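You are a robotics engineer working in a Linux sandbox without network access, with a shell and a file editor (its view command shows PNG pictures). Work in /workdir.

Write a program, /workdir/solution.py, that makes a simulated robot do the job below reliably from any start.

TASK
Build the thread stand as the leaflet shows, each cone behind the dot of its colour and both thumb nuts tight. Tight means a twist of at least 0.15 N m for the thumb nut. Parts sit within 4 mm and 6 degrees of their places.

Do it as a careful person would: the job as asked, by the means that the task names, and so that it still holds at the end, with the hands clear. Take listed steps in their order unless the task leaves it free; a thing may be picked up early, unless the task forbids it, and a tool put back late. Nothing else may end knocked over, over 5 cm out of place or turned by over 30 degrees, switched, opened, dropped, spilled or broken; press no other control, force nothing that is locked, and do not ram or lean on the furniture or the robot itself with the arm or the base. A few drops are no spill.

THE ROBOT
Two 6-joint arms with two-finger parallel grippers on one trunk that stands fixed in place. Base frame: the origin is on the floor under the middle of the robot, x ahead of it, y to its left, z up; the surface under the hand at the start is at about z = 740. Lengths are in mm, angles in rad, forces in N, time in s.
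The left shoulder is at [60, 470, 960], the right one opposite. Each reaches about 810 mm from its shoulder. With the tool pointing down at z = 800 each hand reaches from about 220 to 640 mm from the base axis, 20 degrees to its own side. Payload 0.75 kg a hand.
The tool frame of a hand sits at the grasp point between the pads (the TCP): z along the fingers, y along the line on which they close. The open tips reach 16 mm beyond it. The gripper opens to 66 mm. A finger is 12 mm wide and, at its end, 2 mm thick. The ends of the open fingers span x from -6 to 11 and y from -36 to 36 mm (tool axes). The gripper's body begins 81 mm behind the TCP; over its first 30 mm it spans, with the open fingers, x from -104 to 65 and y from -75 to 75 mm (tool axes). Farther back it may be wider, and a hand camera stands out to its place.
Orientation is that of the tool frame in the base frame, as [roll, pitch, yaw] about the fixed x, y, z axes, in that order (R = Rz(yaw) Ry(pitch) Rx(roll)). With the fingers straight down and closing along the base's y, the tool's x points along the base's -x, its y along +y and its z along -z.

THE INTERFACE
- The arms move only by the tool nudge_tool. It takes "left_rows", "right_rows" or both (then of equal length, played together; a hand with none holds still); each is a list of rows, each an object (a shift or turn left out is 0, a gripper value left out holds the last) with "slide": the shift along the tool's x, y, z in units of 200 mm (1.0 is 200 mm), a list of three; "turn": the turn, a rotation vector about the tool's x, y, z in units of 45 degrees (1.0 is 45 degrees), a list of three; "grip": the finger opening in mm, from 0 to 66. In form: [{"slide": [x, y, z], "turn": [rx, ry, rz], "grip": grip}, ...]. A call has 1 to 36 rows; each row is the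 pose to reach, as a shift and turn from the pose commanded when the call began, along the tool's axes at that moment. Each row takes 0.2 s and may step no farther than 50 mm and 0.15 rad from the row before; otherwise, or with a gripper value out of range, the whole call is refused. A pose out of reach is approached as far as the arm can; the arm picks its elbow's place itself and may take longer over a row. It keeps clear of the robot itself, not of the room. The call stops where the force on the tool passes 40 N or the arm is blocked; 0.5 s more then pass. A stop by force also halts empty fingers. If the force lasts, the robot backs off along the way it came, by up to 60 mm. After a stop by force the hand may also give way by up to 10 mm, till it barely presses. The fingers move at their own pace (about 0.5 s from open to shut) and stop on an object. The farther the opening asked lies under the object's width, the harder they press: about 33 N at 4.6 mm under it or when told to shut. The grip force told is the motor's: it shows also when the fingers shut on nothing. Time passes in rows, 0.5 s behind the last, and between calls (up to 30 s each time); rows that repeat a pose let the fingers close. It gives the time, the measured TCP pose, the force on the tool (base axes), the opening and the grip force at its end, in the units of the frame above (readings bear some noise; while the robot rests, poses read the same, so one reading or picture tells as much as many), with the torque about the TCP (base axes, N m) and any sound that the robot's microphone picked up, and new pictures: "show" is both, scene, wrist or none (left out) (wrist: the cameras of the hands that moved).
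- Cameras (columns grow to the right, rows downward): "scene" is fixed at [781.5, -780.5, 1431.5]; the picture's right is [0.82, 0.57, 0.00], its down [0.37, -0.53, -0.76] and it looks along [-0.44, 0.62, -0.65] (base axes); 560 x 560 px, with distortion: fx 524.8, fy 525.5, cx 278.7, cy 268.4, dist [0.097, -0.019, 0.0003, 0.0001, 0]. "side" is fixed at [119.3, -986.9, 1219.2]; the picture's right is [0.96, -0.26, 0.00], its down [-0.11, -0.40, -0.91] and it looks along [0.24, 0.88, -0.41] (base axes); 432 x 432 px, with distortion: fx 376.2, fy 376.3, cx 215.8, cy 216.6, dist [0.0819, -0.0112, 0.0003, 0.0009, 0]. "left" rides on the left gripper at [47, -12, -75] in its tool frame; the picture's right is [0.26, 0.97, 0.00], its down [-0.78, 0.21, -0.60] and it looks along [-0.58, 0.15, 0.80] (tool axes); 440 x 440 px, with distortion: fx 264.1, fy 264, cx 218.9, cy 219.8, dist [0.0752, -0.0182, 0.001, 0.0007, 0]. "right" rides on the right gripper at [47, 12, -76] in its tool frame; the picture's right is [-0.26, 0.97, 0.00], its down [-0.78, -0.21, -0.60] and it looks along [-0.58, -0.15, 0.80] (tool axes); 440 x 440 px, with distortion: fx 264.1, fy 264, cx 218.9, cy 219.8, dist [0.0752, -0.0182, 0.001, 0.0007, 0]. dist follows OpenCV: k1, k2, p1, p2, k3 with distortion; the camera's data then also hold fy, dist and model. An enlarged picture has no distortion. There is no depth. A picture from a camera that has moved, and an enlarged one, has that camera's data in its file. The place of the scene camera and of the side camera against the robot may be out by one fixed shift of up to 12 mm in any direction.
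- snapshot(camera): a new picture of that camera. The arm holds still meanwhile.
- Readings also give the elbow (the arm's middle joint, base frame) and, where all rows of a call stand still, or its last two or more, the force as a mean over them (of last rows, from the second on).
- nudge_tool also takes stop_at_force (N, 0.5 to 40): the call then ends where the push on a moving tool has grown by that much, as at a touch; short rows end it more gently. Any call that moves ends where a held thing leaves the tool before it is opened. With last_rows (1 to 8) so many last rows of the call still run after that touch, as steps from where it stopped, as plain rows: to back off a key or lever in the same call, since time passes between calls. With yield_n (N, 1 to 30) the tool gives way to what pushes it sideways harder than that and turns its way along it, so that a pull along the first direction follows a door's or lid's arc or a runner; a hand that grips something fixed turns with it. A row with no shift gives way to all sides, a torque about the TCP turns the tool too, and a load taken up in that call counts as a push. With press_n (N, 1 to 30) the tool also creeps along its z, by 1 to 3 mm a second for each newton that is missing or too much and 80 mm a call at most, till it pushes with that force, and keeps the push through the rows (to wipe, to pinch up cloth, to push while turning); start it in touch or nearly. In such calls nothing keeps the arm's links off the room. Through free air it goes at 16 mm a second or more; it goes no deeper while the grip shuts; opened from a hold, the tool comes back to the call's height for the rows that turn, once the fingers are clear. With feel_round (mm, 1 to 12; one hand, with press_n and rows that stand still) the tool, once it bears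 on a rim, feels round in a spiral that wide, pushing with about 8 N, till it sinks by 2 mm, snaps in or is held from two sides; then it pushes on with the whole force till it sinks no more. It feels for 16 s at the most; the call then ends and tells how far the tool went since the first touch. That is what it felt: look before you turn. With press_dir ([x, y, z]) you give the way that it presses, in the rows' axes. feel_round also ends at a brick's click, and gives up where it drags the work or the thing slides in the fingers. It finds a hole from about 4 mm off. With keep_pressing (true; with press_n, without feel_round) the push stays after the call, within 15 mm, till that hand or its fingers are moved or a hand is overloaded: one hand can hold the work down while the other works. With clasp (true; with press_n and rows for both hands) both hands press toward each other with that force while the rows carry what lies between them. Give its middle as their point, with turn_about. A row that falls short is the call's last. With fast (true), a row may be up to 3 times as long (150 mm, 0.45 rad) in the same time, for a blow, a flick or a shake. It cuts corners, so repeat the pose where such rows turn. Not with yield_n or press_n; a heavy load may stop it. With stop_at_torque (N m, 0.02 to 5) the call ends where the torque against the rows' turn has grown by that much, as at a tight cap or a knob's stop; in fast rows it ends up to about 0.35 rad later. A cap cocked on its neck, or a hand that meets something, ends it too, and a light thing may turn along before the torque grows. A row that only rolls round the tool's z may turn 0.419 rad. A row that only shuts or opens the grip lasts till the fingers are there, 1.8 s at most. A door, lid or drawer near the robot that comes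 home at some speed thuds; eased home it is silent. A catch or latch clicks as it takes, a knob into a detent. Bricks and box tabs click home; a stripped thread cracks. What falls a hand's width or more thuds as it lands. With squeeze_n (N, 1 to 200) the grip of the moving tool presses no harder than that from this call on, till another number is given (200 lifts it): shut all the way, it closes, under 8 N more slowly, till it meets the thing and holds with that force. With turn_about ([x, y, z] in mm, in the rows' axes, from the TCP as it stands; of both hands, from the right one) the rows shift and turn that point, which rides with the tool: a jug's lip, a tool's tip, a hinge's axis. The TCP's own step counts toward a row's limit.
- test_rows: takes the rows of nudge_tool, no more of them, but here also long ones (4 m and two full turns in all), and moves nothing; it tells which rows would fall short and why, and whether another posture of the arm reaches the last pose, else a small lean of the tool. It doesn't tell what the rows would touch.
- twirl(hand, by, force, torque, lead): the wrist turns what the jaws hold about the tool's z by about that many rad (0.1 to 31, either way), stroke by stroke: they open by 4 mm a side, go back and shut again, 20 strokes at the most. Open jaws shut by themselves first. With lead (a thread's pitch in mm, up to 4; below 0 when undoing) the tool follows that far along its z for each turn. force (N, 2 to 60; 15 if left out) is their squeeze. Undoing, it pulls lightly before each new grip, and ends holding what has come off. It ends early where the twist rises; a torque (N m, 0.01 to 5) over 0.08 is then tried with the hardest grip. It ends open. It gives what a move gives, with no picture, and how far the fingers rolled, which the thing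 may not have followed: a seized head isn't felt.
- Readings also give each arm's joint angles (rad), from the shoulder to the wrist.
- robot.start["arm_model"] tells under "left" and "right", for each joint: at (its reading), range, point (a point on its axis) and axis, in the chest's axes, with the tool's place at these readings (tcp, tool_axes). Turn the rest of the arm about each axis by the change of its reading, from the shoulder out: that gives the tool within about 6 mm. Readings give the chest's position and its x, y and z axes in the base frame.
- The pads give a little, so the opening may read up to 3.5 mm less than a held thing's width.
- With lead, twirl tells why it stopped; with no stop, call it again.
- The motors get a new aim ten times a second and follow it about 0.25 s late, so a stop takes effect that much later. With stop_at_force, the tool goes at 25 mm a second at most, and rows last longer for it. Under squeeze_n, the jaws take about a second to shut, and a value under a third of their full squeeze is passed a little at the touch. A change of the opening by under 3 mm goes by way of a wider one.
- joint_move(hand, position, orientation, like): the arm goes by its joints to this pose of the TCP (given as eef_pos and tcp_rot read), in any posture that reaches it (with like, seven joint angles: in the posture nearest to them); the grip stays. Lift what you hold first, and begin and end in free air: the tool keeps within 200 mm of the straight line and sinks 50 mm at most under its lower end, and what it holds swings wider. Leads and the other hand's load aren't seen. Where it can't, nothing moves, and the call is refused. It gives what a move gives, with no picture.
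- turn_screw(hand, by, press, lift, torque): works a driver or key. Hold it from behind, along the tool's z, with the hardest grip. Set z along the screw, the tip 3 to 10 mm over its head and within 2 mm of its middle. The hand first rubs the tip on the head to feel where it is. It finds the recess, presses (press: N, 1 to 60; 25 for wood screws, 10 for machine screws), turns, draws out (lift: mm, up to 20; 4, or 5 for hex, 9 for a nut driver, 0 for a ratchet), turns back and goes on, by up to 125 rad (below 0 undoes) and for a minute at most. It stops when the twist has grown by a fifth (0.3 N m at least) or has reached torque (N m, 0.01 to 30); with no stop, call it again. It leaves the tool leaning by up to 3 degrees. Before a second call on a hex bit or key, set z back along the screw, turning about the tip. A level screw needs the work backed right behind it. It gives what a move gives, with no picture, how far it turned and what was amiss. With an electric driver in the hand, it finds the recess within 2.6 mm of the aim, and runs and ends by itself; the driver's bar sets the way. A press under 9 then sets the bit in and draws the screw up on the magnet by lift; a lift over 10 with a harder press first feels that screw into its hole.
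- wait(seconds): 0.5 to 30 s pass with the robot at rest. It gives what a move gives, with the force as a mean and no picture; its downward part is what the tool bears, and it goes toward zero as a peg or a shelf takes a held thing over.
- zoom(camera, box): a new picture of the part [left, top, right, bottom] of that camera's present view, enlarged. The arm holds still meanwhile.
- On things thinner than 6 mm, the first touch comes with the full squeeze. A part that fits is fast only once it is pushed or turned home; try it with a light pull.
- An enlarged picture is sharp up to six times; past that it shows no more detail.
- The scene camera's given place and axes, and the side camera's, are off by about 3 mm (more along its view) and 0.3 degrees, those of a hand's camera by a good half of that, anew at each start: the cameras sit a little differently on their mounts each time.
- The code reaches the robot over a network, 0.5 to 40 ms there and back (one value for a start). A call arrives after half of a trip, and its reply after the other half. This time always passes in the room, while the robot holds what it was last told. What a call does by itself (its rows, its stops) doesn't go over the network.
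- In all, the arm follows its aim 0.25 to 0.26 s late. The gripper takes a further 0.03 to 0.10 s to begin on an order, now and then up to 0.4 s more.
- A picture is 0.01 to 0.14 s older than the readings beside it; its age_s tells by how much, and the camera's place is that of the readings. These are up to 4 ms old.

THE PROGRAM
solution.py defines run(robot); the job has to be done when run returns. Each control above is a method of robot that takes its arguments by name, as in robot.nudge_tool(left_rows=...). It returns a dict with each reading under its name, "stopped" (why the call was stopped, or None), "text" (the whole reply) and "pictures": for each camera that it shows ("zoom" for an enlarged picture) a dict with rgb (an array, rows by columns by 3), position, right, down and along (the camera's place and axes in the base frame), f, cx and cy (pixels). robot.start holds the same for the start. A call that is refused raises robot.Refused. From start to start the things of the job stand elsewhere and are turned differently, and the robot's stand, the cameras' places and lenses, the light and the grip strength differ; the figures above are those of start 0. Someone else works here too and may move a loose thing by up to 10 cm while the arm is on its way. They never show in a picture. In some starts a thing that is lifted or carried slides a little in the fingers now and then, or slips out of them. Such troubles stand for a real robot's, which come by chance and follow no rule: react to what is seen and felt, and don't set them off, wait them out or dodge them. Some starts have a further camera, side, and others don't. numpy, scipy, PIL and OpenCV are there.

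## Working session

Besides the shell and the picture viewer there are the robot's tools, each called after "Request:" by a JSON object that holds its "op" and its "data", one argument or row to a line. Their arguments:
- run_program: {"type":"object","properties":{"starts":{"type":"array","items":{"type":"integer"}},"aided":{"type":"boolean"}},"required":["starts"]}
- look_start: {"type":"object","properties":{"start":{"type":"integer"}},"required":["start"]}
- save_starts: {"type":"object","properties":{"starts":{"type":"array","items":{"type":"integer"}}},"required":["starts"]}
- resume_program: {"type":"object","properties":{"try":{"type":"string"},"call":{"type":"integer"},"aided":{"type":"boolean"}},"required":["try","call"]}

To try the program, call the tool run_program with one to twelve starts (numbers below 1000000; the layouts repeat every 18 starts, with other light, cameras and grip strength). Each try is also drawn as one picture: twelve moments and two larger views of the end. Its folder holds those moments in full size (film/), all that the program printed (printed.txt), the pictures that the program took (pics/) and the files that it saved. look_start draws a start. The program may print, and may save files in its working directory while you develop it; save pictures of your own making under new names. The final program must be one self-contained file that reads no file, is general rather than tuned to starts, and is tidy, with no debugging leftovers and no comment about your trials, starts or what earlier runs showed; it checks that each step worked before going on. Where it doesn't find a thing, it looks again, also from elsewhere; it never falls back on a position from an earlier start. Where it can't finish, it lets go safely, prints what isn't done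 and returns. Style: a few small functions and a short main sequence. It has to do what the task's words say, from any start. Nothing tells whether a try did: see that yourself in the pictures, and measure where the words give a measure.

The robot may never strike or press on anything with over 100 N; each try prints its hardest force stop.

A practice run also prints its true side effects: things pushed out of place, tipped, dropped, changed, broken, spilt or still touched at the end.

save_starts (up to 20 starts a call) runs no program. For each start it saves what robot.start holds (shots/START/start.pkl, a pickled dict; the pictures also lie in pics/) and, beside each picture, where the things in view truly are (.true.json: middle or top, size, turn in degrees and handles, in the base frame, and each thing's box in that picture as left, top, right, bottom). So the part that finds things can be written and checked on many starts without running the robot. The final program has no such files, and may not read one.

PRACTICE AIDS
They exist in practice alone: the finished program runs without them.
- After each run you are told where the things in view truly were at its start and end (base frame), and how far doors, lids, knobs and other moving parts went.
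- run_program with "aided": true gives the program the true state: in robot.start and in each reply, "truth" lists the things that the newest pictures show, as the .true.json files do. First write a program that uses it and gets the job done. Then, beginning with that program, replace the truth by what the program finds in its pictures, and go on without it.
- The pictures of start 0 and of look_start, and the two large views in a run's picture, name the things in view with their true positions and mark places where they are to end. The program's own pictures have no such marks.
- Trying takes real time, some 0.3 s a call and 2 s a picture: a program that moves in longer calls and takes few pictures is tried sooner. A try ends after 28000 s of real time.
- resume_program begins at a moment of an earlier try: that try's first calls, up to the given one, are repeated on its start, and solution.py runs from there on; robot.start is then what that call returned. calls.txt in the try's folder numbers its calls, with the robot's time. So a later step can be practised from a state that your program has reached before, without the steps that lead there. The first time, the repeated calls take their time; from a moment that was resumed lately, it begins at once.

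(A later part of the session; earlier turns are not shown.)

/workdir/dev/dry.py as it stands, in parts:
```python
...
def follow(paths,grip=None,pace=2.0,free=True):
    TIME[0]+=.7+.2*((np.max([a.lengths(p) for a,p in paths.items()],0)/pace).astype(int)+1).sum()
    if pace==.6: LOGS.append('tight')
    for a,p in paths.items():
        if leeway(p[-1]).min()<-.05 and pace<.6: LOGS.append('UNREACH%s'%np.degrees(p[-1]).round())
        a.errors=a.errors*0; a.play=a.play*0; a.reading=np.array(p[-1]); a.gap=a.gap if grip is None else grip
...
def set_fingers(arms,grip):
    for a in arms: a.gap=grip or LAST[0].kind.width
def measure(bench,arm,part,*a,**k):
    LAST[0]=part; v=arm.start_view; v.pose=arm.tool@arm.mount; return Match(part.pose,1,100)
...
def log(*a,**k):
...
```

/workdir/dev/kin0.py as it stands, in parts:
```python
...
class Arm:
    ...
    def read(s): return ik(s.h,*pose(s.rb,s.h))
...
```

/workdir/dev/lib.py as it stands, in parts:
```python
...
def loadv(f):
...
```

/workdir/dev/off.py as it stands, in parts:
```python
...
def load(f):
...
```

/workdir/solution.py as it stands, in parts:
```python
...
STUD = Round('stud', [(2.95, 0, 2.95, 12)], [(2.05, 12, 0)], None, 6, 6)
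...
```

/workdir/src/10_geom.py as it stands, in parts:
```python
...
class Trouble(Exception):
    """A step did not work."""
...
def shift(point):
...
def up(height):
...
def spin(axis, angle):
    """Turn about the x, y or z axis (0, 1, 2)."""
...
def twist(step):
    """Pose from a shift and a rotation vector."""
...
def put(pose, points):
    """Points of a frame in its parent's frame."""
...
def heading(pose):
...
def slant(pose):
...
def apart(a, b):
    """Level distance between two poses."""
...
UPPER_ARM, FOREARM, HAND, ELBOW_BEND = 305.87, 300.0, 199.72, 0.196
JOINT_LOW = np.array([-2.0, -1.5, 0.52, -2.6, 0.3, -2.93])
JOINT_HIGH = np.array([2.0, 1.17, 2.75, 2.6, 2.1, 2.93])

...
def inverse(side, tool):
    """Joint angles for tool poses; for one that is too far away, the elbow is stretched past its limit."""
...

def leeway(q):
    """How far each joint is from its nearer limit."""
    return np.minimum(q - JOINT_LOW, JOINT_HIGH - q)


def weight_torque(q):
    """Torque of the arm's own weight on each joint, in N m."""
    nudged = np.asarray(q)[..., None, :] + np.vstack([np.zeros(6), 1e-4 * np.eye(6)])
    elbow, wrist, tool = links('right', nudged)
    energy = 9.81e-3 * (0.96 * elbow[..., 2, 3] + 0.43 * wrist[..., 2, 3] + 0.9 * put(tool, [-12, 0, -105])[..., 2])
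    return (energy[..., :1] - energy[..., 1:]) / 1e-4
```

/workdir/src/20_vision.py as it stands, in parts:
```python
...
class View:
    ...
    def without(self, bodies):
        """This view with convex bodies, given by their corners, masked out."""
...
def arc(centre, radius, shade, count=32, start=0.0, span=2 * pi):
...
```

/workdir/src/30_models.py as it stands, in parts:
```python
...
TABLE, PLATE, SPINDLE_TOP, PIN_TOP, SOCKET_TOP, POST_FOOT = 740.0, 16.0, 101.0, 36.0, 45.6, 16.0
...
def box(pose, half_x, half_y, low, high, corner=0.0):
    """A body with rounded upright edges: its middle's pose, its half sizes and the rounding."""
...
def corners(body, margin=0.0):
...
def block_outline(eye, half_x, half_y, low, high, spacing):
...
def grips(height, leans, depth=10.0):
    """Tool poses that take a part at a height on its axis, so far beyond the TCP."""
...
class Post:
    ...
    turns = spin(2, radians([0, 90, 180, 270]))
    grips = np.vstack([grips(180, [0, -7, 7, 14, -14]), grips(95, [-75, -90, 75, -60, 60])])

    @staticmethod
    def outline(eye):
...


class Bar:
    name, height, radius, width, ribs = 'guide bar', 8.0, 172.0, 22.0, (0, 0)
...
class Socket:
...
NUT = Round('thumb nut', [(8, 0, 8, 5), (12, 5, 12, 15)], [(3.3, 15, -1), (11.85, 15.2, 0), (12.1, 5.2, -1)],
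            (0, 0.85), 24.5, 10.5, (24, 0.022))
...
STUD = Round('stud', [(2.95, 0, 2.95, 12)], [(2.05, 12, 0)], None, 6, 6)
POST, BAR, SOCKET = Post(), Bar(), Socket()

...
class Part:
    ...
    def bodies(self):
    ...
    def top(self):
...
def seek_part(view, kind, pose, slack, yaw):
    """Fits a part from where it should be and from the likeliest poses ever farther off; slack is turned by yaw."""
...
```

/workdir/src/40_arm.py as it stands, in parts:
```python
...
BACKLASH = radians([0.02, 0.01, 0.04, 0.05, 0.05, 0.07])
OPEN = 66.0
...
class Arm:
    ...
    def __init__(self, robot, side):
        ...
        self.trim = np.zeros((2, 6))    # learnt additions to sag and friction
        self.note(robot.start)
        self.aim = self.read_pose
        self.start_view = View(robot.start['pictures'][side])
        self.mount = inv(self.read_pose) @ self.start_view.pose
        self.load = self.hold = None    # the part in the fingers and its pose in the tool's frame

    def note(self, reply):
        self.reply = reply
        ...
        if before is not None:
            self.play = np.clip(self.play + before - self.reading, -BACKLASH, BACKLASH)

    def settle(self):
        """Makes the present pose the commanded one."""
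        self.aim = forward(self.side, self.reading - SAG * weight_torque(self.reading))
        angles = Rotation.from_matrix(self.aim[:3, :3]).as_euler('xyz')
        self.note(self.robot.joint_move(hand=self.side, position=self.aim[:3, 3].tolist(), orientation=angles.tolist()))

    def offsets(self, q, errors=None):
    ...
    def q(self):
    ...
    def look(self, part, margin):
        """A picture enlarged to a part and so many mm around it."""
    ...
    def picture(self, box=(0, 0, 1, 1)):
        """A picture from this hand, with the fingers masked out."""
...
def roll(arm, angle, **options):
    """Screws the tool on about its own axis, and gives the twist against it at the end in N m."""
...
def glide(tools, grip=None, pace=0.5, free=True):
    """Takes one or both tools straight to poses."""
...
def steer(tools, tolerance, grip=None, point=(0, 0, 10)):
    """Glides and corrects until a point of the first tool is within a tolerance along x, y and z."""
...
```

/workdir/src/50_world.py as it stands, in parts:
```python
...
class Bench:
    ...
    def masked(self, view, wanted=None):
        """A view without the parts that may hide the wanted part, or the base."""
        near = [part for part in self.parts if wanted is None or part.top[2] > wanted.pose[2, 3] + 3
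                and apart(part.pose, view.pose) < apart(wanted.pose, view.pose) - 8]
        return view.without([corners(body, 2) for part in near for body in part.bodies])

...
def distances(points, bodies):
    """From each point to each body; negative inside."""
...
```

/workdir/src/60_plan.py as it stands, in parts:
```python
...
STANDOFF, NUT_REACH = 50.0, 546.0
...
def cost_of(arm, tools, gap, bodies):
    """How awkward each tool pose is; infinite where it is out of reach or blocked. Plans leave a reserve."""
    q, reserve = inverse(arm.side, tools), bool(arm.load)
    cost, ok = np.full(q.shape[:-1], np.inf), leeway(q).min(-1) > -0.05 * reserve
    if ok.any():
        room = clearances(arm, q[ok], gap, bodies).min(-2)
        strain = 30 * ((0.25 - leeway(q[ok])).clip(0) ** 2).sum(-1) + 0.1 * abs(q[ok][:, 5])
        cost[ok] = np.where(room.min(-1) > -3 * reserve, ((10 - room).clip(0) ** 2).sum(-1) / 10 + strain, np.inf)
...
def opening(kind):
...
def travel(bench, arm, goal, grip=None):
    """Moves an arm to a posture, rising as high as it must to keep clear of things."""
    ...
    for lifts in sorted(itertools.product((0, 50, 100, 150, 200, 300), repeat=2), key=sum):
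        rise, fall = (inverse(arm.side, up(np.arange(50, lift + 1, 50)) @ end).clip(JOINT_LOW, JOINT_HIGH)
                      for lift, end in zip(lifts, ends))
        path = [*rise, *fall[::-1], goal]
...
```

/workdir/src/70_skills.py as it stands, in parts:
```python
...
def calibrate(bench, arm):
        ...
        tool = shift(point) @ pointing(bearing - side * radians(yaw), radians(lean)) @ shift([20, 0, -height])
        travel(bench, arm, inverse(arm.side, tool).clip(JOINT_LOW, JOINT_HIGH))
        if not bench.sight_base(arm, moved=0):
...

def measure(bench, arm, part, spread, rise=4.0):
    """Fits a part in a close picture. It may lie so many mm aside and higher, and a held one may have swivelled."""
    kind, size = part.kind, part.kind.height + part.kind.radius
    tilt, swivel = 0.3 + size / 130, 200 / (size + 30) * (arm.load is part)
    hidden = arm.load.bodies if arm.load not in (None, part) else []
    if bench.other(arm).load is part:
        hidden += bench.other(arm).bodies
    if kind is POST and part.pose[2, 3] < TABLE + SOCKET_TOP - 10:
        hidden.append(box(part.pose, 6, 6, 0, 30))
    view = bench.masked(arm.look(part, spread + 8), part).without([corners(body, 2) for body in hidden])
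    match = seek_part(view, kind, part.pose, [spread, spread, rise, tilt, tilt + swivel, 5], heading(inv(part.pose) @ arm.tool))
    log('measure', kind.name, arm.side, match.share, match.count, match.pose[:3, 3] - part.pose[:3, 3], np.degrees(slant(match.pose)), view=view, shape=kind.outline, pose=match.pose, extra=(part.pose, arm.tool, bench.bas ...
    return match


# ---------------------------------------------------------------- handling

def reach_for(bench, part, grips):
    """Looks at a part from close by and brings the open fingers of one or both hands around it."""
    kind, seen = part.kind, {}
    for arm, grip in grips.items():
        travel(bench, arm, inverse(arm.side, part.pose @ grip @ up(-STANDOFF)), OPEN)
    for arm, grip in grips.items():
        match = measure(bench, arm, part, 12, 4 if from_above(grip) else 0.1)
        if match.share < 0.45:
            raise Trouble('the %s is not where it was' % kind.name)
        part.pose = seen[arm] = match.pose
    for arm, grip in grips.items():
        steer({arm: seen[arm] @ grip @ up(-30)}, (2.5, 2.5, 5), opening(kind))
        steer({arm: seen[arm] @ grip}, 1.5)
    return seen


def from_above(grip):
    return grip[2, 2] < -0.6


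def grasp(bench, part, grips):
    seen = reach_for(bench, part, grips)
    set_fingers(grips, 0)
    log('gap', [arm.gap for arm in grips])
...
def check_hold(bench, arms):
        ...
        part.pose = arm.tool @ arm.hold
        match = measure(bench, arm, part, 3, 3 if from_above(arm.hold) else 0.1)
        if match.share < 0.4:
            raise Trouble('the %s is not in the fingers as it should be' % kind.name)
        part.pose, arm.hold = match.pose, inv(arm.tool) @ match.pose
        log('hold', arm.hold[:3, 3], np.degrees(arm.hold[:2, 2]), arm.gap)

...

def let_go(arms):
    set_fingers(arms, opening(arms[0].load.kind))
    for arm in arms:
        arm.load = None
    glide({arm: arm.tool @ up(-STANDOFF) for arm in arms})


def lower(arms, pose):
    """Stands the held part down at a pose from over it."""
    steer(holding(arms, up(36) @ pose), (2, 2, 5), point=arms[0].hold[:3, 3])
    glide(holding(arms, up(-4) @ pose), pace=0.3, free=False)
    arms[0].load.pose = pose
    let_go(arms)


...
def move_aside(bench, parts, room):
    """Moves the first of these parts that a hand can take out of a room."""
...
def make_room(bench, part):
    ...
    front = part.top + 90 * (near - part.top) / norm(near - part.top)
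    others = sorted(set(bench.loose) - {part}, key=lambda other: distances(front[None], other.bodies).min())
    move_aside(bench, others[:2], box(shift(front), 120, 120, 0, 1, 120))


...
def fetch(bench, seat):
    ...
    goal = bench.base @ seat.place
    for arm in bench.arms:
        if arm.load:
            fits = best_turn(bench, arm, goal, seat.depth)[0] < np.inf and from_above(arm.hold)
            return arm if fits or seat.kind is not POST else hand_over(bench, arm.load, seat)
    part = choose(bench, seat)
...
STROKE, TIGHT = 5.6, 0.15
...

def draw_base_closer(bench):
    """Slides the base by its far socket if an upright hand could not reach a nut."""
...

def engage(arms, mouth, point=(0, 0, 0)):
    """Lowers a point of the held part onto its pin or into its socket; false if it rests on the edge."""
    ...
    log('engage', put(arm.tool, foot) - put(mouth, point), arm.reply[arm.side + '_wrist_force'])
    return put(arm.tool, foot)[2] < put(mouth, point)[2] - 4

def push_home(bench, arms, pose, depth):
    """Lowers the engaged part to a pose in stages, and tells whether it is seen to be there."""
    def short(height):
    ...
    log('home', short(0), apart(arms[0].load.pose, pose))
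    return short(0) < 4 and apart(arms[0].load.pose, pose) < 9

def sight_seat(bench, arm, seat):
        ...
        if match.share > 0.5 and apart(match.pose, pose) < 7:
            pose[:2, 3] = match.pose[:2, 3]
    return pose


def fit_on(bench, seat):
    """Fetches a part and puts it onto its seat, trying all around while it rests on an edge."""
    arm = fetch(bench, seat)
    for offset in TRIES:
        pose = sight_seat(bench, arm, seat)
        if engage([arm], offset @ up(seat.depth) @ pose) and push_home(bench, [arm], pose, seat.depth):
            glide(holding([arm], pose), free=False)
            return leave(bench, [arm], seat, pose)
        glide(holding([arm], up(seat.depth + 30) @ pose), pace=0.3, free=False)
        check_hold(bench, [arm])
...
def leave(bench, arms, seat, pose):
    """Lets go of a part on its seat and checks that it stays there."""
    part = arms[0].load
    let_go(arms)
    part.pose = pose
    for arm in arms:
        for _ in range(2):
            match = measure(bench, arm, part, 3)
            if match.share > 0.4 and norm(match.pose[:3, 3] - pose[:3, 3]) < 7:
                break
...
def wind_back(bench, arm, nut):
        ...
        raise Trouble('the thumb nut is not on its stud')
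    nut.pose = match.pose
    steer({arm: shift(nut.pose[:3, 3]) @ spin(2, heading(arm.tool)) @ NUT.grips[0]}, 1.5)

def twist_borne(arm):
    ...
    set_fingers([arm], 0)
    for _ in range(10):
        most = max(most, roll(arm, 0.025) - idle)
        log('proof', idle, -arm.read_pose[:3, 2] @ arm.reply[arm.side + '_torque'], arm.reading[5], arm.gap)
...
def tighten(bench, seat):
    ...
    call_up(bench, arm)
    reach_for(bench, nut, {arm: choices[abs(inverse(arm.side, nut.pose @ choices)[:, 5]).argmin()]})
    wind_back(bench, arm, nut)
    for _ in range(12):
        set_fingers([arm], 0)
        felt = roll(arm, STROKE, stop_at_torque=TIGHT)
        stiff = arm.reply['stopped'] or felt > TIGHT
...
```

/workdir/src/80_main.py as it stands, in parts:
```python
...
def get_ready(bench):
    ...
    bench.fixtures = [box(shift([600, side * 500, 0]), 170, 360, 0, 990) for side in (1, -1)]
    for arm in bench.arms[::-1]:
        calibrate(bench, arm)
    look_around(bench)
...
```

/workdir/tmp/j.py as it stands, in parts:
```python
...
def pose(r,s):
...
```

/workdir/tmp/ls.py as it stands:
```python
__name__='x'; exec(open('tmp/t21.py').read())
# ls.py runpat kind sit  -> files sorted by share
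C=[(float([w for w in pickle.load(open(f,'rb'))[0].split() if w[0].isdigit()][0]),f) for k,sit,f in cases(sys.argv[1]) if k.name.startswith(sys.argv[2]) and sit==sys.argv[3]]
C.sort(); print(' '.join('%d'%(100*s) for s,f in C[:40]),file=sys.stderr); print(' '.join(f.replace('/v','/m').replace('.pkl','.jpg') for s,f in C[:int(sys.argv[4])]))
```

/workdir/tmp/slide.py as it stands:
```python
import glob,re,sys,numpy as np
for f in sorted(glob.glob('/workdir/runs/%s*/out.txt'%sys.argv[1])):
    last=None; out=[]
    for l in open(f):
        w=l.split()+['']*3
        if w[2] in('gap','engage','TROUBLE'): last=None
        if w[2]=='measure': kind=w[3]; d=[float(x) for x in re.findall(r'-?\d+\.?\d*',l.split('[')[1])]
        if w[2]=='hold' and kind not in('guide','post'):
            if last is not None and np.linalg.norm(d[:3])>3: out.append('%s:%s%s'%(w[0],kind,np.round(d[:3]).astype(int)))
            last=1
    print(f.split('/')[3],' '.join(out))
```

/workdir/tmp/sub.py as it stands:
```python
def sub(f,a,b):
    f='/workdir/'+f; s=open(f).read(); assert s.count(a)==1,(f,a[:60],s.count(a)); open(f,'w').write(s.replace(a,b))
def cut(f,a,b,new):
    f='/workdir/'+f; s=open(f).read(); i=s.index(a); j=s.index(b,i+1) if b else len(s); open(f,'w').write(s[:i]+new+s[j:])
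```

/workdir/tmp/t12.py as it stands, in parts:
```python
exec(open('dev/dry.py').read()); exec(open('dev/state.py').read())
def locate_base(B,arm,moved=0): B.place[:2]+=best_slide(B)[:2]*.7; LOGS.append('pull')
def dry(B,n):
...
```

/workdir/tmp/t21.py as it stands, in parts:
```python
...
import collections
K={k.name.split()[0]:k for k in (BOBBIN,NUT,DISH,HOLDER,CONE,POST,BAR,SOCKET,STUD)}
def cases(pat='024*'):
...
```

View /workdir/tmp/a.png

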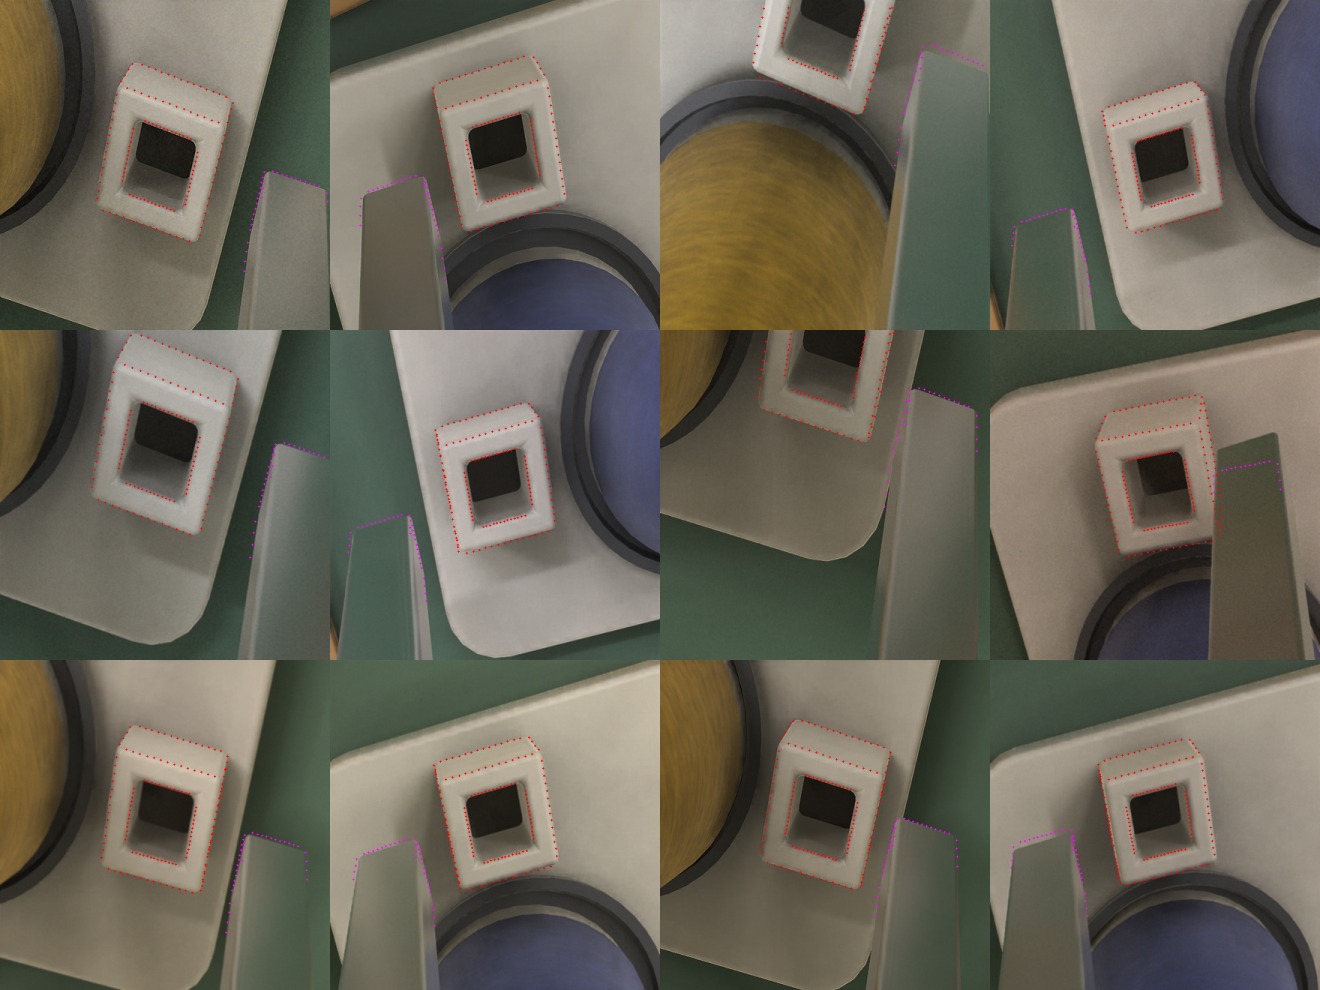

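```bash
cd /workdir && cat > tmp/e.py <<'EOF'
exec(open('/workdir/tmp/sub.py').read())
G,M,A,W,P,S,N=['src/%s.py'%n for n in('10_geom','30_models','40_arm','50_world','60_plan','70_skills','80_main')]
sub(G,'''JOINT_LOW = np.array([-2.0, -1.5, 0.52, -2.6, 0.3, -2.93])
JOINT_HIGH = np.array([2.0, 1.17, 2.75, 2.6, 2.1, 2.93])''','''JOINT_LIMITS = np.array([[-2.0, -1.5, 0.5, -2.6, 0.1, -2.97], [2.0, 1.205, 2.75, 2.6, 2.14, 2.97]])''')
cut(G,'def leeway','def weight_torque','')
sub(A,'''        self.note(robot.start)
''','''        self.load = self.hold = None    # the part in the fingers and its pose in the tool's frame
        self.note(robot.start)
''')
sub(A,'''        self.mount = inv(self.read_pose) @ self.start_view.pose
        self.load = self.hold = None    # the part in the fingers and its pose in the tool's frame
''','''        self.mount = inv(self.read_pose) @ self.start_view.pose
''')
sub(A,'''-BACKLASH, BACKLASH)

''','''-BACKLASH, BACKLASH)
        if self.load:
            self.load.pose = self.tool @ self.hold

''')
sub(A,'''        self.note(self.robot.joint_move(hand=self.side, position=self.aim[:3, 3].tolist(), orientation=angles.tolist()))
''','''        self.note(self.robot.joint_move(hand=self.side, position=self.aim[:3, 3].tolist(), orientation=angles.tolist(),
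                                        like=list(self.reply[self.side + '_joint angles'])))
        self.trim[0] = 0

    def leeway(self, q):
        """How far each joint is from its nearer limit."""
        low, high = JOINT_LIMITS + self.errors[:6]
        return np.minimum(q - low, high - q)

    def nearest(self, tools):
        """Joint angles for tool poses, cut to the joints' limits."""
        return inverse(self.side, tools).clip(*(JOINT_LIMITS + self.errors[:6]))
''')
sub(P,'np.inf), leeway(q)','np.inf), arm.leeway(q)')
sub(P,'0.25 - leeway(q[ok])','0.25 - arm.leeway(q[ok])')
sub(P,'''(inverse(arm.side, up(np.arange(50, lift + 1, 50)) @ end).clip(JOINT_LOW, JOINT_HIGH)
                      for lift, end in zip(lifts, ends))''','''(arm.nearest(up(np.arange(50, lift + 1, 50)) @ end) for lift, end in zip(lifts, ends))''')
sub(S,'inverse(arm.side, tool).clip(JOINT_LOW, JOINT_HIGH)','arm.nearest(tool)')
sub('dev/dry.py','if leeway(p[-1])','if a.leeway(p[-1])')
sub(N,'''    for arm in bench.arms[::-1]:
        calibrate''','''    for arm in bench.arms:
        arm.settle()
    for arm in bench.arms[::-1]:
        calibrate''')
sub(M,'grips(95, [-75','grips(102, [-75')
sub(M,'''class Bar:''','''class PostFoot:
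    name, height, radius, ribs = 'post foot', 25.0, 8.5, (0, 0)

    @staticmethod
    def outline(eye):
        edges = block_outline(eye, 5.9, 5.9, 0.2, 26, 0.7)
        return edges[edges[:, 2] < 25]


class Bar:''')
sub(M,'POST, BAR, SOCKET = Post(), Bar(), Socket()','POST, FOOT, BAR, SOCKET = Post(), PostFoot(), Bar(), Socket()')
cut(S,'def measure','def from_above','''def measure(bench, arm, part, spread, rise=4.0):
    """Fits a part in a close picture. It may lie so many mm aside and higher, and a held one may have swivelled."""
    kind, size, other = part.kind, part.kind.height + part.kind.radius, bench.other(arm)
    tilt, swivel = 0.3 + size / 130, 200 / (size + 30) * (arm.load is part)
    hidden = arm.load.bodies if arm.load not in (None, part) and kind is not FOOT else []
    if kind is POST and other.load is part:
        tilt, hidden = 2.5 * tilt, other.bodies
    if kind is POST and part.pose[2, 3] < TABLE + SOCKET_TOP - 10:
        hidden.append(box(part.pose, 6, 6, 0, 30))
    view = bench.masked(arm.look(part, spread + 8), part).without([corners(body, 2) for body in hidden])
    slack = [spread, spread, rise, tilt, tilt + swivel, 5]
    match = seek_part(view, kind, part.pose, slack, heading(inv(part.pose) @ arm.tool))
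    log('measure', kind.name.replace('post foot', 'foot'), arm.side, match.share, match.count, match.pose[:3, 3] - part.pose[:3, 3], np.degrees(slant(match.pose)), view=view, shape=kind.outline, pose=match.pose, extra=(part.pose, arm.tool, bench.base, arm.load is part, spread, rise))
    return match


# ---------------------------------------------------------------- handling

def sight_grip(bench, arm, part, grip, spread):
    """Measures a part that is to be taken, and gives how far the grip is from where it was expected."""
    match = measure(bench, arm, part, spread, 4 if from_above(grip) else 0.1)
    if match.share < 0.45:
        raise Trouble('the %s is not where it was' % part.kind.name)
    moved, part.pose = apart(match.pose @ grip, part.pose @ grip), match.pose
    return moved


def reach_for(bench, arm, part, grip):
    """Brings the open fingers around a part from over it, looking on the way, and gives its pose."""
    gap = opening(part.kind)
    if sight_grip(bench, arm, part, grip, 12) > 14:
        if np.isinf(cost_of(arm, part.pose @ grip @ up([0, -30]), gap, bench.bodies(part))).any():
            raise Trouble('the %s has been moved' % part.kind.name)
    steer({arm: part.pose @ grip @ up(-30)}, (2.5, 2.5, 5), max(gap, 50))
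    if sight_grip(bench, arm, part, grip, 5) > 8:
        raise Trouble('the %s does not keep still' % part.kind.name)
    if gap < 50:
        set_fingers([arm], gap)
    steer({arm: part.pose @ grip}, 1.5)
    return part.pose


''')
cut(S,'def grasp','    set_fingers(grips, 0)','''def hover(bench, arm, part, grip):
    travel(bench, arm, inverse(arm.side, part.pose @ grip @ up(-STANDOFF)), OPEN)


def grasp(bench, part, grips):
    for arm, grip in grips.items():
        hover(bench, arm, part, grip)
    seen = {arm: reach_for(bench, arm, part, grip) for arm, grip in grips.items()}
''')
sub(S,'''    reach_for(bench, nut, {arm: choices[abs(inverse(arm.side, nut.pose @ choices)[:, 5]).argmin()]})
''','''    grip = choices[abs(inverse(arm.side, nut.pose @ choices)[:, 5]).argmin()]
    hover(bench, arm, nut, grip)
    reach_for(bench, arm, nut, grip)
''')
sub(S,'''        part.pose, arm.hold = match.pose, inv(arm.tool) @ match.pose
''','''        if from_above(arm.hold):
            part.pose, arm.hold = match.pose, inv(arm.tool) @ match.pose
''')
sub(S,'''measure(bench, arm, part, 3, 3 if from_above(arm.hold) else 0.1)''','''measure(bench, arm, part, 3, 3)''')
sub(S,'''    arms[0].load.pose = pose
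    let_go(arms)
''','''    let_go(arms).pose = pose
''')
cut(S,'def let_go','def lower','''def let_go(arms):
    """Opens the fingers, draws back and gives the part."""
    part = arms[0].load
    set_fingers(arms, opening(part.kind))
    for arm in arms:
        arm.load = None
    glide({arm: arm.tool @ up(-STANDOFF) for arm in arms})
    return part


''')
sub(S,'''    others = sorted(set(bench.loose) - {part}, key=lambda other: distances(front[None], other.bodies).min())
    move_aside(bench, others[:2], box(shift(front), 120, 120, 0, 1, 120))
''','''    others = [other for other in bench.loose if other is not part and apart(other.pose, shift(front)) < 120]
    others.sort(key=lambda other: distances(front[None], other.bodies).min())
    move_aside(bench, others, box(shift(front), 120, 120, 0, 50 + TABLE, 120))
''')
sub(S,'box(shift(front), 120, 120, 0, 50 + TABLE, 120)','box(shift(front), 120, 120, 0, 1, 120)')
cut(S,'TRIES = ','def draw_base','''TRIES = shift([(0, 0, 0)] * 3 + [*arc((0, 0, 0), 1, 0, 4)[:, :3], *arc((0, 0, 0), 2, 0, 5)[:, :3]])


''')
sub(S,'def engage(arms, mouth, point=(0, 0, 0)):','def engage(arms, mouth, point=(0, 0, 0), sink=4.0):')
sub(S,'< put(mouth, point)[2] - 4','< put(mouth, point)[2] - sink')
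sub(S,'''    return short(0) < 4 and apart(arms[0].load.pose, pose) < 9''','''    return short(0) < 4''')
sub(S,'''        if engage([arm], offset @ up(seat.depth) @ pose) and push_home(bench, [arm], pose, seat.depth):''','''        if (engage([arm], offset @ up(seat.depth) @ pose, sink=min(4, 0.4 * seat.depth))
                and push_home(bench, [arm], pose, seat.depth)):''')
sub(S,'''            pose[:2, 3] = match.pose[:2, 3]
    return pose
''','''            pose[:2, 3] = match.pose[:2, 3]
    if seat.kind is POST:
        sight_foot(bench, arm)
    return pose


def sight_foot(bench, arm):
    """Corrects the held post's lean by a close look at its foot."""
    match = measure(bench, arm, Part(FOOT, arm.load.pose), 4, 0.1)
    if match.share > 0.6:
        old, new = arm.hold[:3, 3], (inv(arm.tool) @ match.pose)[:3, 3]
        arm.hold = twist(np.r_[0, 0, 0, np.cross(old, new) / (old @ old)]) @ arm.hold
''')
sub(S,'''    part = arms[0].load
    let_go(arms)
    part.pose = pose
''','''    part = let_go(arms)
    part.pose = pose
''')
sub(S,'''            if match.share > 0.4 and norm(match.pose[:3, 3] - pose[:3, 3]) < 7:''','''            if match.share > 0.4 and norm(Part(part.kind, match.pose).top - part.top) < 7 + (part.top[2] - TABLE) / 50:''')
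sub(S,'roll(arm, STROKE, stop_at_torque=TIGHT)','roll(arm, STROKE / 2 - arm.q[5], stop_at_torque=TIGHT)')
sub(S,'''    for _ in range(10):
        most''','''    for _ in range(14):
        most''')
sub(S,'''    nut.pose = match.pose
    steer({arm: shift(nut.pose[:3, 3]) @ spin(2, heading(arm.tool)) @ NUT.grips[0]}, 1.5)''','''    nut.pose = shift(match.pose[:3, 3])
    steer({arm: nut.pose @ spin(2, heading(arm.tool)) @ NUT.grips[0]}, (1.5, 1.5, 2.2))''')
sub(W,'''        near = [part for part in self.parts if wanted is None or part.top[2] > wanted.pose[2, 3] + 3
                and apart(part.pose, view.pose) < apart(wanted.pose, view.pose) - 8]
''','''        near = [part for part in self.parts if wanted is None or part.top[2] > wanted.pose[2, 3] + 5
                and apart(part.pose, view.pose) < apart(wanted.pose, view.pose) - 8]
''')
EOF
python3 tmp/e.py; python3 - <<'EOF'
exec(open('/workdir/dev/lib.py').read())
v=loadv('/workdir/runs/025_start28/v0737.pkl'); print(v.extra[0][:3,3], v.pose[:3,3], v.extra[1][:3,3])
EOF
(python3 tmp/t12.py '0,8,10' & python3 tmp/t12.py '7,9,15'; wait) 2>&1 | cut -c1-330
```

```text
[464.23 247.42 964.  ] [ 485.16  266.22 1095.2 ] [ 477.65  273.55 1008.14]
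7 469 27 r[298.-144.746.]21 pull r[394.24.756.]14 r[394.24.756.]14 r[322.-216.746.]12 pr105-751907[300.60.900.] tight pr02 pl02 r[298.-144.746.]7
0 408 27 tight tight r[334.-48.756.]15 pr105-751907[300.60.900.] tight pr2234 pl1825 r[286.0.740.]8 tight tight
9 373 18 tight pr105-751907[300.60.900.] tight pr23 pl1020
8 466 35 r[250.-48.740.]14 r[250.-240.740.]15 r[250.48.740.]0 prc[589.279.746.] r[382.144.740.]0 r[250.-48.740.]0 pr105-751907[300.60.900.] tight pr02 pl02 r[250.-48.740.]10
15 452 28 r[298.0.740.]23 r[274.-168.746.]16 r[358.-192.746.]12 pr105-751907[300.60.900.] tight pr2232 pl03 tight r[298.-144.746.]7 tight tight tight
10 450 27 prd[402.-140.746.] r[370.-168.746.]0 pull r[394.0.756.]14 r[394.0.756.]15 pr105-751907[300.60.900.] tight pr02 pl02 tight r[298.-144.746.]7 tight
```

```bash
cd /workdir && cat > tmp/e.py <<'EOF'
exec(open('/workdir/tmp/sub.py').read())
G,M,A,W,P,S,N=['src/%s.py'%n for n in('10_geom','30_models','40_arm','50_world','60_plan','70_skills','80_main')]
sub(W,'''                and apart(part.pose, view.pose) < apart(wanted.pose, view.pose) - 8]''','''                and apart(shift(part.top), view.pose) < apart(shift(wanted.top), view.pose) - 8]''')
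sub('tmp/t21.py','SOCKET,STUD)}',"SOCKET,STUD)}; K['foot']=FOOT")
EOF
python3 tmp/e.py; echo "G,M,A,W,P,S,N=['src/%s.py'%n for n in('10_geom','30_models','40_arm','50_world','60_plan','70_skills','80_main')]; V='src/20_vision.py'" >> tmp/sub.py; dev/build.sh f; python3 -m pyflakes solution.py 2>&1 | head; cat > tmp/names.py <<'EOF'
import ast,builtins,sys,collections,re
s=open(sys.argv[1]).read(); t=ast.parse(s); D=set(dir(builtins))
for n in ast.walk(t):
    if isinstance(n,(ast.FunctionDef,ast.ClassDef)): D.add(n.name)
    if isinstance(n,ast.Name) and not isinstance(n.ctx,ast.Load): D.add(n.id)
    if isinstance(n,ast.arg): D.add(n.arg)
    if isinstance(n,ast.alias): D.add((n.asname or n.name).split('.')[0])
    if isinstance(n,ast.ExceptHandler) and n.name: D.add(n.name)
print('undefined',{n.id for n in ast.walk(t) if isinstance(n,ast.Name)}-D)
c=collections.Counter(re.findall(r'\w+',s)); print('once',[d for d in D-set(dir(builtins)) if c[d]==1])
EOF
python3 tmp/names.py solution.py
```

```text
python3.13: No module named pyflakes
undefined set()
once ['WHICH', '__getattr__']
```

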